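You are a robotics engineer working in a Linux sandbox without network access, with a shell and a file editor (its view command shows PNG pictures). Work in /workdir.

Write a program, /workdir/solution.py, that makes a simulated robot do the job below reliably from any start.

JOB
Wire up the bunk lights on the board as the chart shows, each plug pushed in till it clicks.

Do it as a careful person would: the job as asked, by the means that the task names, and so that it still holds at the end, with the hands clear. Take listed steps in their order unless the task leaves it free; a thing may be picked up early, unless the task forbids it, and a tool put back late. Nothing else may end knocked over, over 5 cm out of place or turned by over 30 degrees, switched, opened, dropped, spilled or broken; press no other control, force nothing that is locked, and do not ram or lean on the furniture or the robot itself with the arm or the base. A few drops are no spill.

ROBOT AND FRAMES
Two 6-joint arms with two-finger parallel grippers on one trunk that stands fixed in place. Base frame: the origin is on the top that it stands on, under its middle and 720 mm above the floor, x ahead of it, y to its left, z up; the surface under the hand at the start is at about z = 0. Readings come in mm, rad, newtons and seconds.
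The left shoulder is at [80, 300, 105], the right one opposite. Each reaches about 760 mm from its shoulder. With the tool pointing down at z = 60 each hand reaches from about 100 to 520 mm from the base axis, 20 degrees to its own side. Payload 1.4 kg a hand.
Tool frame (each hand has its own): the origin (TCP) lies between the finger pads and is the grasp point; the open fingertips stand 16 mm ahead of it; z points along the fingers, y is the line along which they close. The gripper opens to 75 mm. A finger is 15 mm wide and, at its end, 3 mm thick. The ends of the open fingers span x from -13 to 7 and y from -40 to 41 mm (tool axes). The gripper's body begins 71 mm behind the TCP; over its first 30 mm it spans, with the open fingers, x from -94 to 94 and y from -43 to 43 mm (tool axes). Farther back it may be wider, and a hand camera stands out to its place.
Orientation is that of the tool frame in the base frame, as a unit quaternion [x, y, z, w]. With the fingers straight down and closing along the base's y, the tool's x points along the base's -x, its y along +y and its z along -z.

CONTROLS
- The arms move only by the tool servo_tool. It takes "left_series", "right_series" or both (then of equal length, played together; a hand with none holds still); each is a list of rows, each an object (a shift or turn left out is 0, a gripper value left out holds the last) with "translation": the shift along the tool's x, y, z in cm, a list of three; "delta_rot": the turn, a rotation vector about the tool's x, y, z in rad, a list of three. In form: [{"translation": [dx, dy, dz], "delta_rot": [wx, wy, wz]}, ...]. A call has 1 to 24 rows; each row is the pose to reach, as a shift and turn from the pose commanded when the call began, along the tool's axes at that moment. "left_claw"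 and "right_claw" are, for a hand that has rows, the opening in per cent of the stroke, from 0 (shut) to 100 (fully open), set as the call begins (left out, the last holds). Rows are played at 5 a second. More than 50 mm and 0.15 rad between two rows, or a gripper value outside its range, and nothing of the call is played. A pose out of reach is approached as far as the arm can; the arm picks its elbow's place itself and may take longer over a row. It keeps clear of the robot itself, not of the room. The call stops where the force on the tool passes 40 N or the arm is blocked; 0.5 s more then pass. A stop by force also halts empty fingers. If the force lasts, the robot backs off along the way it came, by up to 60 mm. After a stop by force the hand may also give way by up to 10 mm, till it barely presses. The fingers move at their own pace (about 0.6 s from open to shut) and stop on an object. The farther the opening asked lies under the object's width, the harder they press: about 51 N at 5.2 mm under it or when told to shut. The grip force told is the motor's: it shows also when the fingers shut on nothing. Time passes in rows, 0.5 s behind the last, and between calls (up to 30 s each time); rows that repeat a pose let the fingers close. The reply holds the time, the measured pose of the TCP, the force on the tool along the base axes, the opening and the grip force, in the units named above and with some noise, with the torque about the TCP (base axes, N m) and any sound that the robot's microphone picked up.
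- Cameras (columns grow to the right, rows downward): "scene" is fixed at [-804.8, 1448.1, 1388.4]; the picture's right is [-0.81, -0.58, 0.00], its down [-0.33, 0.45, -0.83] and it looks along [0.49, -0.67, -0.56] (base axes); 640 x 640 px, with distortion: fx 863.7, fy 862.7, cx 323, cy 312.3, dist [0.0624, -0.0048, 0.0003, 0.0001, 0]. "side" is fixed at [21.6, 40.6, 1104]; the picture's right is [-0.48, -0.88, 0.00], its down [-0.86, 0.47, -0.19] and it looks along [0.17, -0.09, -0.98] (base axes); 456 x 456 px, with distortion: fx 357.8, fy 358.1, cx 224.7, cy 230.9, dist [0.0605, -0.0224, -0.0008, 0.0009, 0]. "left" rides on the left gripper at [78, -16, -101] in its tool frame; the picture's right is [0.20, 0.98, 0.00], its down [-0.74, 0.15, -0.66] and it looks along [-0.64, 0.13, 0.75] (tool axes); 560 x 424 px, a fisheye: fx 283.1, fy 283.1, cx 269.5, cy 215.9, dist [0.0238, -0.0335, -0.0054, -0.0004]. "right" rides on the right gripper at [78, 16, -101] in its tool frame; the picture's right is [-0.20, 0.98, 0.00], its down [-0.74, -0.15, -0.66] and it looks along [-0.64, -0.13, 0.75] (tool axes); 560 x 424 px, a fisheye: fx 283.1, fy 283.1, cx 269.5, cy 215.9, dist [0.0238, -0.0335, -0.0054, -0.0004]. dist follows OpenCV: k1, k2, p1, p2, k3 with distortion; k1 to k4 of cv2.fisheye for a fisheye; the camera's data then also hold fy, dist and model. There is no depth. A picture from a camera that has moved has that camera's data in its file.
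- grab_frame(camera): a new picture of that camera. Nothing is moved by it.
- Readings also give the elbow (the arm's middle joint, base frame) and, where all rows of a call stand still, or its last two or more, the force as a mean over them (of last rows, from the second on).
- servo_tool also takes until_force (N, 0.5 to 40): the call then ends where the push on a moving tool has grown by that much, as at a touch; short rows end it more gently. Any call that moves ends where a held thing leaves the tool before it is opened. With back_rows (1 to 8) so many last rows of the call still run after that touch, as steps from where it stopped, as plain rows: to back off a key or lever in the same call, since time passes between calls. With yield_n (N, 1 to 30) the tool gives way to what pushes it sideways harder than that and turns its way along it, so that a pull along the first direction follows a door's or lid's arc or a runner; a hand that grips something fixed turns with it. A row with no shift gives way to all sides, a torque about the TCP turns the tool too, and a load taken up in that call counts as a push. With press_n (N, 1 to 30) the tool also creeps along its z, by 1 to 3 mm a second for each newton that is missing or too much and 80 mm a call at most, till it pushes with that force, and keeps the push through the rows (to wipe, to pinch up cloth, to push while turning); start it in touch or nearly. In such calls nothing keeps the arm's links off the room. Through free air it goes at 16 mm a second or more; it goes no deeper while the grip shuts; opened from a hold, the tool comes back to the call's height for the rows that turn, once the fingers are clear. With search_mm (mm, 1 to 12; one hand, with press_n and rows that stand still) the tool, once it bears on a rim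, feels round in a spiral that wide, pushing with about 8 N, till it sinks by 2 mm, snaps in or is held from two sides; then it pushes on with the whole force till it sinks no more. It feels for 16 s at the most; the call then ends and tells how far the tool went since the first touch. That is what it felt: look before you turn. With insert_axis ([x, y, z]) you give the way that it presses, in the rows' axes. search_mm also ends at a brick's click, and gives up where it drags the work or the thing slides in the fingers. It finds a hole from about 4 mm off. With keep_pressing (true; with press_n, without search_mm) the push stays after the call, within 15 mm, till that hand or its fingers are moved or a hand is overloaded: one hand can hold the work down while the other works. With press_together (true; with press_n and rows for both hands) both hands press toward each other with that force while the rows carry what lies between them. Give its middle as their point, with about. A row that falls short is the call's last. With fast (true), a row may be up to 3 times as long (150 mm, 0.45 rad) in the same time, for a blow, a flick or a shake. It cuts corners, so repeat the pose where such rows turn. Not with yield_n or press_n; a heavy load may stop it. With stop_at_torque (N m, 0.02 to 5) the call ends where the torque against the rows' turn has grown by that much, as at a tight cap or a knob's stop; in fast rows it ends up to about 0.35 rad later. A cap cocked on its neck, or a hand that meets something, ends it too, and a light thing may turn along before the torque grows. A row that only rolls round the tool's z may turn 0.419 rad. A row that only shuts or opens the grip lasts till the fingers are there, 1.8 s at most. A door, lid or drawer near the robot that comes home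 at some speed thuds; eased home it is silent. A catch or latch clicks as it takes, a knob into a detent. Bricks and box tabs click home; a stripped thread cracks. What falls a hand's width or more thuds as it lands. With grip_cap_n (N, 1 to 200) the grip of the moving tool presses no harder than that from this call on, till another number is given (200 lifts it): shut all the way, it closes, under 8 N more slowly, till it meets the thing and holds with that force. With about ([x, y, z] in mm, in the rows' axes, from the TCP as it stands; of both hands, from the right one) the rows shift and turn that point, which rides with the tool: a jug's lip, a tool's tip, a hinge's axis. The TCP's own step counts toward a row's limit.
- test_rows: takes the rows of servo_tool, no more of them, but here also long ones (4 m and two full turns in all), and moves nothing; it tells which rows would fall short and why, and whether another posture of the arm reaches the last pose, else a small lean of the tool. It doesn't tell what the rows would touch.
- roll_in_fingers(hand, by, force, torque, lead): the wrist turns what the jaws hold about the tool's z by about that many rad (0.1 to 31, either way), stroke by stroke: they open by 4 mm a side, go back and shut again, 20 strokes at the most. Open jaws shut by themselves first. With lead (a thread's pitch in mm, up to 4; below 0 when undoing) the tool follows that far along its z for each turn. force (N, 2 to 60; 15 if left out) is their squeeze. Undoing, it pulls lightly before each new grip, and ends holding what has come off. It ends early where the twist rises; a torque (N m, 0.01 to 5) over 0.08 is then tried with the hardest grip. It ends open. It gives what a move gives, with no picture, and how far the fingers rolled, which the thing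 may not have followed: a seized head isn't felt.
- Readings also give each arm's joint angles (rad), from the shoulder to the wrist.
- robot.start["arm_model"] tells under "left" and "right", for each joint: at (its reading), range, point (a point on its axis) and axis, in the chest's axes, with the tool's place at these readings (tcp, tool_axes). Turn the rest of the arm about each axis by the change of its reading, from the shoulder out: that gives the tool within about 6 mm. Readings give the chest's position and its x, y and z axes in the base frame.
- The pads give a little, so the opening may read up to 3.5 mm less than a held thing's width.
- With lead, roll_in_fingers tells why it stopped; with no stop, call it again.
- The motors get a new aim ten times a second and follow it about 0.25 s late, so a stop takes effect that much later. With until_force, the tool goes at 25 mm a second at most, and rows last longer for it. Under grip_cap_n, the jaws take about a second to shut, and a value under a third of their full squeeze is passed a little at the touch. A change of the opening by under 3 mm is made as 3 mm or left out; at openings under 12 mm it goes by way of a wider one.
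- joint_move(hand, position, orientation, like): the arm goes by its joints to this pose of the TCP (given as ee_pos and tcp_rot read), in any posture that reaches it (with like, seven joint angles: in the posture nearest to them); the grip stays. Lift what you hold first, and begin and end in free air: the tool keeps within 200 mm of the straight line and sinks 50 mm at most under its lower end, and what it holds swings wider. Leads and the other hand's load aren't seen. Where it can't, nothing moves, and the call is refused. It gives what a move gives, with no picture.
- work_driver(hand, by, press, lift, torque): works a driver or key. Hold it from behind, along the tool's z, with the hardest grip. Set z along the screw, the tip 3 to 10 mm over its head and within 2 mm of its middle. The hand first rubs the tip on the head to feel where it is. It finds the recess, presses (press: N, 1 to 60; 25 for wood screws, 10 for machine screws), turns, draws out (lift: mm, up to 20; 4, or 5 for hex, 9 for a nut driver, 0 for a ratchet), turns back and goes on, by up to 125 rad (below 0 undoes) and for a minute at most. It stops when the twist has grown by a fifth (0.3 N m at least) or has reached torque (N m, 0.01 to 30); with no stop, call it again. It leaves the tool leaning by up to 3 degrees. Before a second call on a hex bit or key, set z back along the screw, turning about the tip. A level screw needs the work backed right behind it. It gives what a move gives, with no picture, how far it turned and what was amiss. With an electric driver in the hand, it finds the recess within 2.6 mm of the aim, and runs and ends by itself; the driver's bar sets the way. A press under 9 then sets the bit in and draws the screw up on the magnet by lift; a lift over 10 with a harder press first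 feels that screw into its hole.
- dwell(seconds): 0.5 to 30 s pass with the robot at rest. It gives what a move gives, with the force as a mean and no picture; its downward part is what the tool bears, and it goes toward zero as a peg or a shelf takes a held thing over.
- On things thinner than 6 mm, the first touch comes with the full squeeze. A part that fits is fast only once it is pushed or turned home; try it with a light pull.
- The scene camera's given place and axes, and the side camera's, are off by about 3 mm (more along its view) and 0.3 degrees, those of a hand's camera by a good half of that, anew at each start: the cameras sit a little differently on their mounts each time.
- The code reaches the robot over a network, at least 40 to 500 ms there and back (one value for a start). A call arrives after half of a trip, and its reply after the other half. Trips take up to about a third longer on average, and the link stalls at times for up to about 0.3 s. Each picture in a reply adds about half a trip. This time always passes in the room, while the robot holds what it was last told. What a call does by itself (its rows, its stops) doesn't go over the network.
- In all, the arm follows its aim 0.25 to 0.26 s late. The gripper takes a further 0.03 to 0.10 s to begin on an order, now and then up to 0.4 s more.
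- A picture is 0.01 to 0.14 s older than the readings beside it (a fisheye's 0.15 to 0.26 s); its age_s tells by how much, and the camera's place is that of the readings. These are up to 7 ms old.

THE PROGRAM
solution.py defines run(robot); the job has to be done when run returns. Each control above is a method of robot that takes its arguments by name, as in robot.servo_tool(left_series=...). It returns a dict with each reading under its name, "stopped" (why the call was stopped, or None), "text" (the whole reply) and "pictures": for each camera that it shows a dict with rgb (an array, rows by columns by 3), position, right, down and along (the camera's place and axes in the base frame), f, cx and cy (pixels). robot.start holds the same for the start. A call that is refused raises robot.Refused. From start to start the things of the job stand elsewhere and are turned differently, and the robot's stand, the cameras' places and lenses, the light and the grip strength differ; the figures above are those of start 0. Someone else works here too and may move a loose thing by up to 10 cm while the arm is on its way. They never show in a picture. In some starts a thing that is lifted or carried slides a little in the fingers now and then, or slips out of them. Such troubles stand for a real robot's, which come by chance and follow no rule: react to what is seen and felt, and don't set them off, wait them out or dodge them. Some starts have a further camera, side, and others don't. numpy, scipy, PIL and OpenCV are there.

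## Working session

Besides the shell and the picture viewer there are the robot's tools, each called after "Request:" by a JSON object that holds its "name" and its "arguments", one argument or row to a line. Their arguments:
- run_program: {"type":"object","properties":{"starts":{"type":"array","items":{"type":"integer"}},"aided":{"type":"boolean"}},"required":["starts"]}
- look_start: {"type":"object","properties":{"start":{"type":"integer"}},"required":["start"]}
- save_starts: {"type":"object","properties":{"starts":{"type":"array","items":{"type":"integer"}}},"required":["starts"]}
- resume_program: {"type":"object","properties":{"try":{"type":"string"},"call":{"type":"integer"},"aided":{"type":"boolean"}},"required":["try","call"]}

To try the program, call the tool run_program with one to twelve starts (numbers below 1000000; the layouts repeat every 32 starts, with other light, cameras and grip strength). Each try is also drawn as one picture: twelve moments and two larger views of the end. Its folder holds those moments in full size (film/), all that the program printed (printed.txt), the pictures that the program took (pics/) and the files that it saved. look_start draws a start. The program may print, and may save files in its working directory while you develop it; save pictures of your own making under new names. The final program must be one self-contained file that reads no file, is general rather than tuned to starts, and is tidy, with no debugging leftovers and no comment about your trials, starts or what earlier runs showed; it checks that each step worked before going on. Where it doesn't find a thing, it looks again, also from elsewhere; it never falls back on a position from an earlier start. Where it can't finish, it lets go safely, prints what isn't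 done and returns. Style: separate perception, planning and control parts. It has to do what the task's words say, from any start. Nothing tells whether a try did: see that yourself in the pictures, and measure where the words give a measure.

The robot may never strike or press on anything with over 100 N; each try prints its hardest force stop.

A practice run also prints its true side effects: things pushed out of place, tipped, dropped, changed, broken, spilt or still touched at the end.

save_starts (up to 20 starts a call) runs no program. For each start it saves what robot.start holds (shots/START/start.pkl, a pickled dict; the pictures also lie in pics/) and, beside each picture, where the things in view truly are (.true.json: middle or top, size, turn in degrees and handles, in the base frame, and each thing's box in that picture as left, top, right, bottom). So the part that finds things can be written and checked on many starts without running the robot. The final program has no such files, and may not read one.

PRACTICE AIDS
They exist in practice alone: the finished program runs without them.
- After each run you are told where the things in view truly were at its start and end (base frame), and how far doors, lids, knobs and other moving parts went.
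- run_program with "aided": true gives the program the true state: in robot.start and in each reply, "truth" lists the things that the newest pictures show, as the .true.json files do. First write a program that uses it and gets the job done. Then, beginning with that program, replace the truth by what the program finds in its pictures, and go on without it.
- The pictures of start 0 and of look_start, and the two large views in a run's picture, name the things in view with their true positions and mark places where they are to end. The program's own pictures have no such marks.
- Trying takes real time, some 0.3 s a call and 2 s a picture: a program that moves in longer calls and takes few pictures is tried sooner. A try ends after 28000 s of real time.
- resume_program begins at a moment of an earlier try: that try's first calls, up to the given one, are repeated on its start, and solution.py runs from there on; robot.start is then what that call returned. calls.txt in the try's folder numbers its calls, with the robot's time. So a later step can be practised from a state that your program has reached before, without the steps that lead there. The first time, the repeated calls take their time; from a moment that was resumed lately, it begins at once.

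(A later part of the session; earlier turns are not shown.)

```bash
cd /workdir && cp -r src src_017 && python3 sm.py 017_start0 017_start8 017_start21 017_start14 017_start28 | cut -c1-700
```

```text
----- 017_start0

#18 t30 BEGIN yellow DIMMER OUT 0.9 [397.3 183.2] -79 [343.8 168.9] 12 |l#22 G28/0/0 d.64 s1 P24 [11.6 0.8 0.2] snap L3
#41 t71 SECOND yellow HUB IN ([404.1, 116.4], 38 RELAY#41 [404.1 116.4 5.6] 38 [] L1 TUG#43 [[382.1 101.9 5.6] [357. 85.7 5.6] [329.8 73.2 5.6] [303.3 60.1 1.8] [278.9 70.7 5.5]] [(1.0, 0, G20/0/0, [357. , 85.7, 5.6], [-69 tug#48 [357. 85.7 5.6] [-69.3 -40. 0.] L1
#55 t93 SECOND yellow HUB IN ([355.7, 60.4], 0 |l#58 G28/0/0 d.50 d.49 s1 P24 [13.8 0.1 -0.8] snap
#73 t121 BEGIN red DRIVER OUT 2.4 [216.2 161.2] -55 [173.1 129.3] 10 |l#76 G28/-10/0 d.69 d.64 s1 P24 [12.6 0.1 0.2] snap L1
#95 t157 SECOND red DIMMER IN ([192.7, 127.7], -122 |l#98 G28/0/0 d.57 d.57 s1 P24 [12.8 0.4 -0.] snap
#115 t191 BEGIN white UPPER LEFT 4.5 [360.5 -94.3] 116 [305.9 -108.9] 8 |r#120 G28/-10/0 |r#124 G28/10/0 d.67 s1 P24 [9.2 0.7 0.6] snap L1
#139 t236 SECOND white HUB 2 ([335.3, -186.7], -13 {[(41.5, n, (3.0, n, (-8.0, r]} |r#142 G28/0/0 d.47 d.49 s1 P24 [8.7 0.8 1.1] snap
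#159 t266 BEGIN white HUB 3 3.5 [361.5 -302.4] 64 [408.3 -327.1] 6 |r#162 G28/0/0 d.61 s1 P24 [8.5 0.6 1.3] snap L2
#181 t301 SECOND white LOWER RIGHT ([403.4, -314.], -28 {[(39.4, n, (-8.0, r, (-8.0, r]} |r#184 G28/0/0 d.58 s1 P24 [8.9 -0. 0.6] snap
#197 t327 BEGIN white HUB 4 2.9 [204.5 -194.6] 108 [252.6 -185.2] 4 |r#200 G28/0/0 GONE L5
#212 t354 BEGIN white UPPER RIGHT 2.6 [286.6 -219.5] 60 [273.5 -230.] 4 |r#215 G28/0/0 d.61 d.63 d.60 FAIL(w23.0)
#227 t377 BEGIN white HUB 4 2.6 [274.3 -230.] 75 [289.7 -214.1] 4 |r#230 G28/0/0 GONE L6
#244 t403 BEGIN white UPPER RIGHT 2.6 [288.7 -214.1] 91 [274.2 -229.6] 4 |r#248 G28/0/0 d.65 d.58 d.49 FAIL(w23.0)
#260 t429 BEGIN white HUB 4 2.6 [267.2 -241.2] 82 [291.6 -214.5] 4 |r#263 G28/0/0 d.53 HELD#270 BACK [4.6 32.4 7.2] PUT#274 DOWN [255.4 -198.8 6.3]
#276 t453 BEGIN white HUB 4 3.5 [258.2 -196.3] 49 [294.4 -211.6] 4 |r#279 G28/-10/0 |r#282 G28/10/0 d.68 s1 P24 [1.1 0.6 -3.7]  s1 P29 [9.7 1.3 0.4] snap L2
#304 t498 SECOND white UPPER RIGHT ([322.6, -222.9], 26 {[(40.0, n, (-8.0, r, (-8.0, r]} |r#307 G28/0/0 d.53 s1 P24 [11. -0. -0.1] snap
#320 t524 BEGIN white HUB 1 8.6 [205.5 -109.8] -81 [151.9 -118.6] 2 |l#324 G28/0/0 d.55 s1 P24 [8.8 1.8 3.] snap L1
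#340 t559 SECOND white LOWER LEFT ([150.9, -115.7], -82 {[(40.0, n, (-8.0, r, (-8.0, r]} RELAY#340 [150.9 -115.7 5.6] -82 [(1.3, 0, G20/0/0, [280. , -40. , 5.6], 25.0] |l#343 G20/0/0 d.53 d.58 PUT#355 DOWN [279.7 -43.7 4.9]
#357 t587 SECOND white LOWER LEFT ([279.4, -49.5], 19 {[(40.0, n, (-8.0, r, (-8.0, r]} |r#361 G28/0/0 d.53 s1 P24 [10.7 -0.1 0.1] snap STOP(["row 1 (row 1: the arm can't take that pose from )
----- 017_start8
 L3
#25 t41 BEGIN yellow DIMMER OUT 0.9 [394.9 186.] -64 [345.5 162.9] 12 |l#28 G28/0/0 d.60 s1 P24 [10.4 -0.5 0.5] snap
#41 t67 SECOND yellow HUB IN ([404.2, 124.2], 44 RELAY#41 [404.2 124.2 5.6] 44 [] L1 TUG#43 [[384.1 106.6 5.6] [362. 86.5 4.4] [337.1 70.8 1.8] [310.3 57.4 1.8] [285.5 68.4 1.8]] [(0.2, 0, G20/0/0, [352.4, 80.3, 5.6], [-69 tug#48 [352.4 80.3 5.6] [-69.3 -40. 0.] L1
#55 t87 SECOND yellow HUB IN ([359.7, 64.8], 3 |l#58 G28/10/0 d.40 s1 P24 [11. 0.3 -0.1] snap
#70 t108 BEGIN red DRIVER OUT 1.8 [236.2 199.3] -98 [183.1 202.9] 10 |l#73 G28/0/0 d.53 s1 P24 [9.8 0.2 1.9] snap L1
#88 t138 SECOND red DIMMER IN ([185.6, 197.7], -136 |l#91 G28/10/0 d.48 d.48 s3 P24 [10.3 -0.1 0.9] snap
#112 t176 BEGIN white HUB 2 6.1 [183.3 -197.6] 121 [227.9 -168.6] 8 |r#117 G28/0/0 d.59 s1 P24 [7.6 -0.2 1.8] snap L1
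#134 t213 SECOND white UPPER LEFT ([222.9, -81.7], 179 {[(37.0, n, (-8.0, r, (-8.0, r]} |r#138 G21/-20/0 d.55 s1 P24 [6.4 -0.8 0.4]  s1 STOP(blocked) P29 [10.7 -1. -0.1] snap
#157 t253 BEGIN white HUB 4 6.3 [386. -221.7] -106 [332.4 -208.6] 6 |r#160 G21/10/0 d.46 d.50 d.53 s1 P24 [10. -0.5 1.] snap L1
#181 t290 SECOND white UPPER RIGHT ([334. , -208.7], -93 {[(37.1, P, (3.0, n, (-8.0, r]} |r#184 G28/10/0 d.45 d.30 d.48 FAIL(w26.0) L4
#204 t325 SECOND white UPPER RIGHT ([302.7, -235.2], -99 {[(32.6, n, (3.0, n, (-8.0, r]} |r#207 G28/10/0 |r#210 G21/10/0 d.56 s1 P24 [11. -3.3 0.2] snap
#224 t354 BEGIN white HUB 1 8.3 [264.1 -50.] -81 [210.7 -33.6] 4 |l#228 G28/0/0 d.55 s1 P24 [10.2 0.6 1.6] snap L1
#243 t386 SECOND white LOWER LEFT ([208.3, -29.2], -82 {[(44.1, P, (3.0, n]} RELAY#243 [208.3 -29.2 5.6] -82 [(0.7, 0, G20/0/0, [280. , -120. , 5.6], -50.00000000000001] |l#246 G20/0/0 d.53 PUT#255 DOWN [276.4 -119.9 4.1] L1
#259 t409 SECOND white LOWER LEFT ([275.6, -118.6], -52 {[(44.9, P, (-8.0, r]} |r#263 G28/0/0 d.51 s1 P24 [9.7 0. 0.7] snap
#277 t438 BEGIN white LOWER RIGHT 10.6 [252.4 -318.1] 116 [202.6 -354.3] 2 |r#280 G28/-20/0 |r#283 G21/-20/0 d.53 s1 P24 [12. -0. -0.3] snap L1
#299 t470 SECOND white HUB 3 ([200.7, -359.2], 112 {[(44.9, P, (-8.0, r]} RELAY#299 [200.7 -359.2 5.6] 112 [(1.6, 1, G-5/0/0, [280. , -280. , 5.6], 50.00000000000001] |r#302 G-5/0/0 d.59 PUT#311 DOWN [283.1 -281.3 9.2]
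#313 t492 SECOND white HUB 3 ([283.2, -282.4], 55 {[(44.9, P, (-8.0, r]} |r#316 G28/0/0 d.57 d.54 s2 P24 [10.1 -1.7 0.6] snap
----- 017_start21

#18 t26 BEGIN red DIMMER IN 2.4 [126.9 130.1] -116 [175.5 109.1] 12 |l#23 G34/10/0 |l#26 G28/10/0 d.53 d.54 s1 P24 [1.1 1.9 -0.7]  s1 P29 [9.3 -0.4 0.8] snap L1
#51 t76 SECOND red DRIVER OUT ([225.2, 106.7], -144 |l#54 G28/0/0 d.48 s1 P24 [10.1 -0.2 1.5] snap
#68 t104 BEGIN white HUB 2 3.7 [385. -169.6] -88 [330.5 -171.6] 10 |l#71 G34/0/0 d.57 d.64 s1 P24 [9.2 0. 2.1] snap L1
#89 t135 SECOND white UPPER LEFT ([330.1, -135.2], -83 {[(40.8, n, (-8.0, r]} |r#93 G28/20/0 |r#96 G21/10/0 d.72 s1 P24 [10. -1.2 0.1] snap
#109 t165 BEGIN white UPPER RIGHT 4.3 [337.8 -259.7] 104 [285.1 -277.4] 9 |r#112 G28/0/0 d.53 s1 P24 [6.1 -0.9 2.4] snap L1
#127 t194 SECOND white HUB 4 ([284.1, -273.1], 100 {[(35.5, P, (-8.0, r, (-8.0, r]} |r#130 G28/0/0 d.52 d.55 s1 P24 [8.4 -1.1 2.5] snap
#147 t225 BEGIN white LOWER RIGHT 2.6 [317. -400.3] 87 [263.2 -391.3] 6 |r#150 G28/-10/0 d.64 s1 P24 [9.4 0.5 1.3] snap L1
#164 t251 SECOND white HUB 3 ([266.1, -310.6], 77 {[(41.1, n, (-8.0, r]} |r#167 G28/0/0 d.45 s1 P24 [9. -1.1 1.9] snap
#182 t277 BEGIN yellow HUB IN 6.9 [365.2 95.7] -71 [420. 111.2] 4 |l#186 G28/0/0 d.64 s1 P24 [11.4 -0.1 -0.5] snap
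#198 t305 SECOND yellow DIMMER OUT ([399. , 95.7], -4 |l#201 G28/10/0 d.43 s1 P24 [12.3 -0.9 -0.] snap
#213 t325 BEGIN white HUB 1 8.8 [191.1 -131.] -118 [144.4 -102.2] 2 |l#216 G28/0/0 d.41 s1 P24 [9.8 1.4 0.9] snap L1
#233 t355 SECOND white LOWER LEFT ([147.2, -97.], -102 {[(41.1, n, (-8.0, r]} RELAY#233 [147.2 -97. 5.6] -102 [(1.1, 0, G20/0/0, [280. , -120. , 5.6], 0.0] |l#236 G20/0/0 d.63 PUT#245 DOWN [279.2 -116.1 4.8] L2
#251 t380 SECOND white LOWER LEFT ([281.5, -119.9], -11 {[(41.1, n, (-8.0, r]} |r#255 G28/0/0 d.56 d.60 s1 P24 [9.8 -0.9 0.3] snap
----- 017_start14

#16 t25 BEGIN white HUB 1 4.0 [241.9 -232.2] -76 [193.6 -248.4] 12 |r#19 G28/0/0 d.54 d.55 s1 P24 [11.9 -1. 0.4] snap L2
#39 t58 SECOND white LOWER LEFT ([193.1, -252.], -60 {[(44.0, P, (3.0, n, (-8.0, r]} |r#42 G28/10/0 |r#45 G28/0/0 d.55 d.52 s2 P24 [11.9 0.2 -0.6] snap
#65 t92 BEGIN white HUB 4 4.2 [410.7 -396.8] -72 [359.1 -413.6] 11 |r#68 G28/0/10 d.64 s1 P24 [13.6 -3.3 -0.2] snap L1
#83 t119 SECOND white UPPER RIGHT ([346.7, -376.2], -69 {[(40.6, n, (3.0, n, (-8.0, r]} |r#86 G28/0/0 d.52 d.54 s1 P24 [14.1 -0.4 -1.1] snap
#103 t147 BEGIN yellow HUB IN 5.8 [317.7 -54.4] -85 [262.2 -55.9] 10 |r#106 G28/20/0 d.63 d.61 s1 P24 [10.5 -1.6 -0.5] snap L2
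#126 t179 SECOND yellow DIMMER OUT ([289.2, -235.2], -78 |r#129 G28/10/0 |r#132 G28/0/0 d.55 d.52 s1 P24 [11.6 -2.2 -0.6] snap
#149 t210 BEGIN red DRIVER OUT 1.8 [223. -133.9] 47 [235.3 -355.4] 7 |r#152 G28/0/0 |r#155 G28/10/0 d.72 d.65 s1 P24 [12.7 -2. -0.4] snap L1
#174 t242 SECOND red DIMMER IN ([273.1, -138.9], -89 |l#179 G28/0/0 d.55 d.57 s1 P24 [10.1 1.3 0.7] snap
#195 t275 BEGIN white UPPER LEFT 15.8 [165.2 -382.8] 79 [112. -372.7] 6 |r#199 G21/-20/0 GONE
#199 t284 BEGIN white UPPER LEFT 14.9 [164.1 -394.] 79 [112. -384.9] 5 |r#202 G21/-20/10 |r#205 G21/-20/0 d.67 s1 P24 [11.9 -0.5 0.6] snap L2
#223 t314 SECOND white HUB 2 ([108.6, -373.2], 115 {[(44.2, P, (-8.0, r, (-8.0, r]} RELAY#223 [108.6 -373.2 5.6] 115 [] L1 TUG#225 [[119.1 -395.9 5.6] [131.8 -423. 5.6] [148.5 -447.9 5.6] [165.4 -472.2 1.8] [183.7 -495.9 1.8]] [(4.2, 1, G20/180/0, [165.4, -472. tug#230 [165.4 -472.2 5.6] [69.3 -40. 0.] L1
#237 t337 SECOND white HUB 2 ([153.1, -418.5], 130 {[(32.4, n, (-8.0, r, (-8.0, r]} RELAY#237 [153.1 -418.5 5.6] 130 [(2.7, 1, G-5/180/0, [200. , -280. , 5.6], 75.0] |r#240 G-5/180/0 d.74 d.66 PUT#256 DOWN [201. -280.7 6.1] L1
#260 t370 SECOND white HUB 2 ([200.4, -274.9], 90 {[(43.7, P, (-8.0, r, (-8.0, r]} |r#263 G28/0/0 d.61 d.54 s1 P24 [7.6 -0.3 -0.2]  s1 STOP(blocked) P29 [-8.8 -2.6 -4.3]  s3 STOP(blocked) P35 [9.5 -0.1 0.8] snap
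#294 t421 BEGIN white LOWER RIGHT 15.9 [414.6 -531.5] 119 [367.1 -558.5] 3 RELAY#294 [414.6 -531.5 5.6] 119 [] L1 TUG#296 [[428.8 -552.7 5.6] [431.6 -582. 5.6] [430.2 -612. 5.6] [429.6 -642. 5.6] [429.8 -671.5 1.8]] []
#296 t437 BEGIN white LOWER RIGHT 15.9 [413.8 -532.7] 127 [365.4 -558.9] 3 RELAY#296 [413.8 -532.7 5.6] 127 [] TUG#296 [[428.8 -552.7 5.6] [431.6 -582. 5.6] [430.2 -612. 5.6] [429.6 -642. 5.6] [429.8 -671.5 1.8]] []
#296 t437 BEGIN white LOWER RIGHT 15.9 [413.8 -532.7] 127 [365.4 -558.9] 3 RELAY#296 [413.8 -532.7 5.6] 127 [] TUG#296 [[428.8 -552.7 5.6] [431.6 -582. 5.6] [430.2 -612. 5.6] [429.6 -642. 5.6] [429.8 -671.5 1.8]] []
#296 t437 BEGIN white LOWER RIGHT 15.9 [413.8 -532.7] 127 [365.4 -558.9] 3 RELAY#296 [413.8 -532.7 5.6] 127 [] TUG#296 [[428.8 -552.7 5.6] [431.6 -582. 5.6] [430.2 -612. 5.6] [429.6 -642. 5.6] [429.8 -671.5 1.8]] []
#296 t437 BEGIN white LOWER RIGHT 15.9 [413.8 -532.7] 127 [365.4 -558.9] 3 RELAY#296 [413.8 -532.7 5.6] 127 [] TUG#296 [[428.8 -552.7 5.6] [431.6 -582. 5.6] [430.2 -612. 5.6] [429.6 -642. 5.6] [429.8 -671.5 1.8]] []
#296 t437 BEGIN white LOWER RIGHT 15.9 [413.8 -532.7] 127 [365.4 -558.9] 3 RELAY#296 [413.8 -532.7 5.6] 127 [] TUG#296 [[428.8 -552.7 5.6] [431.6 -582. 5.6] [430.2 -612. 5.6] [429.6 -642. 5.6] [429.8 -671.5 1.8]] []
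#296 t437 BEGIN white LOWER RIGHT 15.9 [413.8 -532.7] 127 [365.4 -558.9] 3 RELAY#296 [413.8 -532.7 5.6] 127 [] TUG#296 [[428.8 -552.7 5.6] [431.6 -582. 5.6] [430.2 -612. 5.6] [429.6 -642. 5.6] [429.8 -671.5 1.8]] []
#296 t437 BEGIN white LOWER RIGHT 15.9 [413.8 -532.7] 127 [365.4 -558.9] 3 RELAY#296 [413.8 -532.7 5.6] 127 [] TUG#296 [[428.8 -552.7 5.6] [431.6 -582. 5.6] [430.2 -612. 5.6] [429.6 -642. 5.6] [429.8 -671.5 1.8]] []
#296 t437 BEGIN white LOWER RIGHT 15.9 [413.8 -532.7] 127 [365.4 -558.9] 3 RELAY#296 [413.8 -532.7 5.6] 127 [] TUG#296 [[428.8 -552.7 5.6] [431.6 -582. 5.6] [430.2 -612. 5.6] [429.6 -642. 5.6] [429.8 -671.5 1.8]] []
#296 t437 BEGIN white LOWER RIGHT 15.9 [413.8 -532.7] 127 [365.4 -558.9] 3 RELAY#296 [413.8 -532.7 5.6] 127 [] TUG#296 [[428.8 -552.7 5.6] [431.6 -582. 5.6] [430.2 -612. 5.6] [429.6 -642. 5.6] [429.8 -671.5 1.8]] []
#296 t437 BEGIN white LOWER RIGHT 15.9 [413.8 -532.7] 127 [365.4 -558.9] 3 RELAY#296 [413.8 -532.7 5.6] 127 [] TUG#296 [[428.8 -552.7 5.6] [431.6 -582. 5.6] [430.2 -612. 5.6] [429.6 -642. 5.6] [429.8 -671.5 1.8]] []
#296 t437 BEGIN white LOWER RIGHT 15.9 [413.8 -532.7] 127 [365.4 -558.9] 3 RELAY#296 [413.8 -532.7 5.6] 127 [] TUG#296 [[428.8 -552.7 5.6] [431.6 -582. 5.6] [430.2 -612. 5.6] [429.6 -642. 5.6] [429.8 -671.5 1.8]] []
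#296 t437 BEGIN white LOWER RIGHT 15.9 [413.8 -532.7] 127 [365.4 -558.9] 3 RELAY#296 [413.8 -532.7 5.6] 127 [] TUG#296 [[428.8 -552.7 5.6] [431.6 -582. 5.6] [430.2 -612. 5.6] [429.6 -642. 5.6] [429.8 -671.5 1.8]] []
#296 t437 BEGIN white LOWER RIGHT 15.9 [413.8 -532.7] 127 [365.4 -558.9] 3 RELAY#296 [413.8 -532.7 5.6] 127 [] TUG#296 [[428.8 -552.7 5.6] [431.6 -582. 5.6] [430.2 -612. 5.6] [429.6 -642. 5.6] [429.8 -671.5 1.8]] []
#296 t437 BEGIN white LOWER RIGHT 15.9 [413.8 -532.7] 127 [365.4 -558.9] 3 RELAY#296 [413.8 -532.7 5.6] 127 [] TUG#296 [[428.8 -552.7 5.6] [431.6 -582. 5.6] [430.2 -612. 5.6] [429.6 -642. 5.6] [429.8 -671.5 1.8]] []
#296 t437 BEGIN white LOWER RIGHT 15.9 [413.8 -532.7] 127 [365.4 -558.9] 3 RELAY#296 [413.8 -532.7 5.6] 127 [] TUG#296 [[428.8 -552.7 5.6] [431.6 -582. 5.6] [430.2 -612. 5.6] [429.6 -642. 5.6] [429.8 -671.5 1.8]] []
#296 t437 BEGIN white LOWER RIGHT 15.9 [413.8 -532.7] 127 [365.4 -558.9] 3 RELAY#296 [413.8 -532.7 5.6] 127 [] TUG#296 [[428.8 -552.7 5.6] [431.6 -582. 5.6] [430.2 -612. 5.6] [429.6 -642. 5.6] [429.8 -671.5 1.8]] []
#296 t437 BEGIN white LOWER RIGHT 15.9 [413.8 -532.7] 127 [365.4 -558.9] 3 RELAY#296 [413.8 -532.7 5.6] 127 [] TUG#296 [[428.8 -552.7 5.6] [431.6 -582. 5.6] [430.2 -612. 5.6] [429.6 -642. 5.6] [429.8 -671.5 1.8]] []
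#296 t437 BEGIN white LOWER RIGHT 15.9 [413.8 -532.7] 127 [365.4 -558.9] 3 RELAY#296 [413.8 -532.7 5.6] 127 [] TUG#296 [[428.8 -552.7 5.6] [431.6 -582. 5.6] [430.2 -612. 5.6] [429.6 -642. 5.6] [429.8 -671.5 1.8]] []
#296 t437 BEGIN white LOWER RIGHT 15.9 [413.8 -532.7] 127 [365.4 -558.9] 3 RELAY#296 [413.8 -532.7 5.6] 127 [] TUG#296 [[428.8 -552.7 5.6] [431.6 -582. 5.6] [430.2 -612. 5.6] [429.6 -642. 5.6] [429.8 -671.5 1.8]] []
#296 t437 BEGIN white LOWER RIGHT 15.9 [413.8 -532.7] 127 [365.4 -558.9] 3 RELAY#296 [413.8 -532.7 5.6] 127 [] TUG#296 [[428.8 -552.7 5.6] [431.6 -582. 5.6] [430.2 -612. 5.6] [429.6 -642. 5.6] [429.8 -671.5 1.8]] []
#296 t437 BEGIN white LOWER RIGHT 15.9 [413.8 -532.7] 127 [365.4 -558.9] 3 RELAY#296 [413.8 -532.7 5.6] 127 [] TUG#296 [[428.8 -552.7 5.6] [431.6 -582. 5.6] [430.2 -612. 5.6] [429.6 -642. 5.6] [429.8 -671.5 1.8]] []
#296 t437 BEGIN white LOWER RIGHT 15.9 [413.8 -532.7] 127 [365.4 -558.9] 3 RELAY#296 [413.8 -532.7 5.6] 127 [] TUG#296 [[428.8 -552.7 5.6] [431.6 -582. 5.6] [430.2 -612. 5.6] [429.6 -642. 5.6] [429.8 -671.5 1.8]] []
#296 t437 BEGIN white LOWER RIGHT 15.9 [413.8 -532.7] 127 [365.4 -558.9] 3 RELAY#296 [413.8 -532.7 5.6] 127 [] TUG#296 [[428.8 -552.7 5.6] [431.6 -582. 5.6] [430.2 -612. 5.6] [429.6 -642. 5.6] [429.8 -671.5 1.8]] []
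#296 t437 BEGIN white LOWER RIGHT 15.9 [413.8 -532.7] 127 [365.4 -558.9] 3 RELAY#296 [413.8 -532.7 5.6] 127 [] TUG#296 [[428.8 -552.7 5.6] [431.6 -582. 5.6] [430.2 -612. 5.6] [429.6 -642. 5.6] [429.8 -671.5 1.8]] []
#296 t437 BEGIN white LOWER RIGHT 15.9 [413.8 -532.7] 127 [365.4 -558.9] 3 RELAY#296 [413.8 -532.7 5.6] 127 [] TUG#296 [[428.8 -552.7 5.6] [431.6 -582. 5.6] [430.2 -612. 5.6] [429.6 -642. 5.6] [429.8 -671.5 1.8]] []
#296 t437 BEGIN white LOWER RIGHT 15.9 [413.8 -532.7] 127 [365.4 -558.9] 3 RELAY#296 [413.8 -532.7 5.6] 127 [] TUG#296 [[428.8 -552.7 5.6] [431.6 -582. 5.6] [430.2 -612. 5.6] [429.6 -642. 5.6] [429.8 -671.5 1.8]] []
----- 017_start28

#18 t29 BEGIN yellow HUB IN 3.4 [340.9 235.7] -122 [387.2 206.7] 12 |l#23 G28/10/0 d.43 d.40 s1 P24 [11.2 1.1 1.6] snap
#39 t69 SECOND yellow DIMMER OUT ([385.3, 202.1], 1 |l#42 G28/10/0 d.52 s1 P24 [11.8 0.4 0.5] snap
#54 t91 BEGIN red DIMMER IN 3.7 [166.5 223.4] -65 [213.7 245.3] 10 |l#57 G28/-10/-10 d.58 d.59 s1 P24 [12.6 0.3 1.1] snap L4
#82 t133 SECOND red DRIVER OUT ([268.2, 214.], -107 |l#85 G28/0/0 |l#88 G28/-10/0 d.33 s1 P24 [8.1 1.8 2.1] snap
#102 t163 BEGIN white UPPER RIGHT 4.0 [406.1 -117.7] 52 [363.3 -83.] 8 |r#106 G28/0/0 |r#109 G28/-10/0 d.71 s1 P24 [8.5 -0.5 1.6] snap L1
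#124 t199 SECOND white HUB 4 ([354.3, -99.5], 57 {[(40.5, n, (3.0, n, (3.0, n]} |r#127 G28/10/0 |r#130 G28/0/0 d.59 s1 P24 [10.3 -1.2 0.8] snap
#143 t228 BEGIN white LOWER RIGHT 3.5 [200.1 -178.6] 72 [151.9 -181.5] 7 |r#146 G28/0/0 GONE
#146 t233 BEGIN white LOWER RIGHT 3.4 [222.6 -158.2] 83 [152. -182.6] 7 |r#149 G28/10/0 |r#152 G28/20/0 d.52 s1 P24 [0.1 -1. -5.]  s1 STOP(blocked) P29 [0.7 0.2 -5.3]  s2 STOP(force) P35 [8. 0.1 1.5] snap L1
#181 t287 SECOND white HUB 3 ([151.5, -182.7], 97 {[(34.6, P, (-8.0, r]} |r#184 G28/0/0 d.24 d.21 d.16 FAIL(w23.1) L1
#197 t311 SECOND white HUB 3 ([129.2, -188.5], 109 {[(29.6, n, (-8.0, r]} |r#201 G28/0/0 d.52 d.60 s2 P24 [11.4 -1.3 0.7] snap
#222 t351 BEGIN white HUB 2 4.7 [257.6 -76.1] -128 [217.2 -39.6] 5 |l#227 G28/0/0 d.57 d.55 s1 P24 [1.8 3.5 -1.2]  s1 P29 [9.8 1.4 2.3] snap L1
#251 t404 SECOND white UPPER LEFT ([211.7, -30.4], -108 {[(30.6, n, (-8.0, r, (-8.0, r]} |l#254 G34/0/0 d.51 s1 P24 [6.8 2.2 0.9]  LOST#268 OR HELD BACK [-26.2 -5.1 15.1] PUT#273 DOWN [218.2 -104.4 5.6] L2
#279 t451 SECOND white UPPER LEFT ([215. , -104.4], -108 {[(38.4, P, (-8.0, r, (-8.0, r]} |l#282 G34/-10/0 |l#285 G34/10/0 d.62 d.56 s3 P24 [7.5 2.9 1.2]  s1 P29 [11.8 2.4 1.1] snap L2
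#315 t508 BEGIN white HUB 1 10.4 [357. 149.9] -82 [418.7 91.8] 2 |l#318 G28/0/10 |l#321 G28/-10/10 d.47 d.56 d.73 FAIL(w24.1)
#333 t534 BEGIN white HUB 1 11.4 [354.5 149.8] -85 [418.7 91.8] 2 |l#336 G28/0/10 d.54 d.69 d.71 FAIL(w21.1)
#348 t555 BEGIN white LOWER LEFT 12.0 [418.7 91.8] -94 [357.3 153.] 2 RELAY#348 [418.7 91.8 5.6] -94 [] TUG#348 [[420.6 116.8 5.6] [419.3 146.1 9.3] [407.4 172.8 15.6] [391.9 196.8 24.2] [379.4 213.6 45.6]] []
#348 t555 BEGIN white LOWER LEFT 12.0 [418.7 91.8] -94 [357.3 153.] 2 RELAY#348 [418.7 91.8 5.6] -94 [] TUG#348 [[420.6 116.8 5.6] [419.3 146.1 9.3] [407.4 172.8 15.6] [391.9 196.8 24.2] [379.4 213.6 45.6]] []
#348 t555 BEGIN white LOWER LEFT 12.0 [418.7 91.8] -94 [357.3 153.] 2 RELAY#348 [418.7 91.8 5.6] -94 [] TUG#348 [[420.6 116.8 5.6] [419.3 146.1 9.3] [407.4 172.8 15.6] [391.9 196.8 24.2] [379.4 213.6 45.6]] []
#348 t555 BEGIN white LOWER LEFT 12.0 [418.7 91.8] -94 [357.3 153.] 2 RELAY#348 [418.7 91.8 5.6] -94 [] TUG#348 [[420.6 116.8 5.6] [419.3 146.1 9.3] [407.4 172.8 15.6] [391.9 196.8 24.2] [379.4 213.6 45.6]] []
#348 t555 BEGIN white LOWER LEFT 12.0 [418.7 91.8] -94 [357.3 153.] 2 RELAY#348 [418.7 91.8 5.6] -94 [] TUG#348 [[420.6 116.8 5.6] [419.3 146.1 9.3] [407.4 172.8 15.6] [391.9 196.8 24.2] [379.4 213.6 45.6]] []
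#348 t555 BEGIN white LOWER LEFT 12.0 [418.7 91.8] -94 [357.3 153.] 2 RELAY#348 [418.7 91.8 5.6] -94 [] TUG#348 [[420.6 116.8 5.6] [419.3 146.1 9.3] [407.4 172.8 15.6] [391.9 196.8 24.2] [379.4 213.6 45.6]] []
#348 t555 BEGIN white LOWER LEFT 12.0 [418.7 91.8] -94 [357.3 153.] 2 RELAY#348 [418.7 91.8 5.6] -94 [] TUG#348 [[420.6 116.8 5.6] [419.3 146.1 9.3] [407.4 172.8 15.6] [391.9 196.8 24.2] [379.4 213.6 45.6]] []
#348 t555 BEGIN white LOWER LEFT 12.0 [418.7 91.8] -94 [357.3 153.] 2 RELAY#348 [418.7 91.8 5.6] -94 [] TUG#348 [[420.6 116.8 5.6] [419.3 146.1 9.3] [407.4 172.8 15.6] [391.9 196.8 24.2] [379.4 213.6 45.6]] []
#348 t555 BEGIN white LOWER LEFT 12.0 [418.7 91.8] -94 [357.3 153.] 2 RELAY#348 [418.7 91.8 5.6] -94 [] TUG#348 [[420.6 116.8 5.6] [419.3 146.1 9.3] [407.4 172.8 15.6] [391.9 196.8 24.2] [379.4 213.6 45.6]] []
#348 t555 BEGIN white LOWER LEFT 12.0 [418.7 91.8] -94 [357.3 153.] 2 RELAY#348 [418.7 91.8 5.6] -94 [] TUG#348 [[420.6 116.8 5.6] [419.3 146.1 9.3] [407.4 172.8 15.6] [391.9 196.8 24.2] [379.4 213.6 45.6]] []
#348 t555 BEGIN white LOWER LEFT 12.0 [418.7 91.8] -94 [357.3 153.] 2 RELAY#348 [418.7 91.8 5.6] -94 [] TUG#348 [[420.6 116.8 5.6] [419.3 146.1 9.3] [407.4 172.8 15.6] [391.9 196.8 24.2] [379.4 213.6 45.6]] []
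#348 t555 BEGIN white LOWER LEFT 12.0 [418.7 91.8] -94 [357.3 153.] 2 RELAY#348 [418.7 91.8 5.6] -94 [] TUG#348 [[420.6 116.8 5.6] [419.3 146.1 9.3] [407.4 172.8 15.6] [391.9 196.8 24.2] [379.4 213.6 45.6]] []
#348 t555 BEGIN white LOWER LEFT 12.0 [418.7 91.8] -94 [357.3 153.] 2 RELAY#348 [418.7 91.8 5.6] -94 [] TUG#348 [[420.6 116.8 5.6] [419.3 146.1 9.3] [407.4 172.8 15.6] [391.9 196.8 24.2] [379.4 213.6 45.6]] []
#348 t555 BEGIN white LOWER LEFT 12.0 [418.7 91.8] -94 [357.3 153.] 2 RELAY#348 [418.7 91.8 5.6] -94 [] TUG#348 [[420.6 116.8 5.6] [419.3 146.1 9.3] [407.4 172.8 15.6] [391.9 196.8 24.2] [379.4 213.6 45.6]] []
#348 t555 BEGIN white LOWER LEFT 12.0 [418.7 91.8] -94 [357.3 153.] 2 RELAY#348 [418.7 91.8 5.6] -94 [] TUG#348 [[420.6 116.8 5.6] [419.3 146.1 9.3] [407.4 172.8 15.6] [391.9 196.8 24.2] [379.4 213.6 45.6]] []
#348 t555 BEGIN white LOWER LEFT 12.0 [418.7 91.8] -94 [357.3 153.] 2 RELAY#348 [418.7 91.8 5.6] -94 [] TUG#348 [[420.6 116.8 5.6] [419.3 146.1 9.3] [407.4 172.8 15.6] [391.9 196.8 24.2] [379.4 213.6 45.6]] []
#348 t555 BEGIN white LOWER LEFT 12.0 [418.7 91.8] -94 [357.3 153.] 2 RELAY#348 [418.7 91.8 5.6] -94 [] TUG#348 [[420.6 116.8 5.6] [419.3 146.1 9.3] [407.4 172.8 15.6] [391.9 196.8 24.2] [379.4 213.6 45.6]] []
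#348 t555 BEGIN white LOWER LEFT 12.0 [418.7 91.8] -94 [357.3 153.] 2 RELAY#348 [418.7 91.8 5.6] -94 [] TUG#348 [[420.6 116.8 5.6] [419.3 146.1 9.3] [407.4 172.8 15.6] [391.9 196.8 24.2] [379.4 213.6 45.6]] []
#348 t555 BEGIN white LOWER LEFT 12.0 [418.7 91.8] -94 [357.3 153.] 2 RELAY#348 [418.7 91.8 5.6] -94 [] TUG#348 [[420.6 116.8 5.6] [419.3 146.1 9.3] [407.4 172.8 15.6] [391.9 196.8 24.2] [379.4 213.6 45.6]] []
#348 t555 BEGIN white LOWER LEFT 12.0 [418.7 91.8] -94 [357.3 153.] 2 RELAY#348 [418.7 91.8 5.6] -94 [] TUG#348 [[420.6 116.8 5.6] [419.3 146.1 9.3] [407.4 172.8 15.6] [391.9 196.8 24.2] [379.4 213.6 45.6]] []
#348 t555 BEGIN white LOWER LEFT 12.0 [418.7 91.8] -94 [357.3 153.] 2 RELAY#348 [418.7 91.8 5.6] -94 [] TUG#348 [[420.6 116.8 5.6] [419.3 146.1 9.3] [407.4 172.8 15.6] [391.9 196.8 24.2] [379.4 213.6 45.6]] []
#348 t555 BEGIN white LOWER LEFT 12.0 [418.7 91.8] -94 [357.3 153.] 2 RELAY#348 [418.7 91.8 5.6] -94 [] TUG#348 [[420.6 116.8 5.6] [419.3 146.1 9.3] [407.4 172.8 15.6] [391.9 196.8 24.2] [379.4 213.6 45.6]] []
#348 t555 BEGIN white LOWER LEFT 12.0 [418.7 91.8] -94 [357.3 153.] 2 RELAY#348 [418.7 91.8 5.6] -94 [] TUG#348 [[420.6 116.8 5.6] [419.3 146.1 9.3] [407.4 172.8 15.6] [391.9 196.8 24.2] [379.4 213.6 45.6]] []
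#348 t555 BEGIN white LOWER LEFT 12.0 [418.7 91.8] -94 [357.3 153.] 2 RELAY#348 [418.7 91.8 5.6] -94 [] TUG#348 [[420.6 116.8 5.6] [419.3 146.1 9.3] [407.4 172.8 15.6] [391.9 196.8 24.2] [379.4 213.6 45.6]] []
#348 t555 BEGIN white LOWER LEFT 12.0 [418.7 91.8] -94 [357.3 153.] 2 RELAY#348 [418.7 91.8 5.6] -94 [] TUG#348 [[420.6 116.8 5.6] [419.3 146.1 9.3] [407.4 172.8 15.6] [391.9 196.8 24.2] [379.4 213.6 45.6]] []
```

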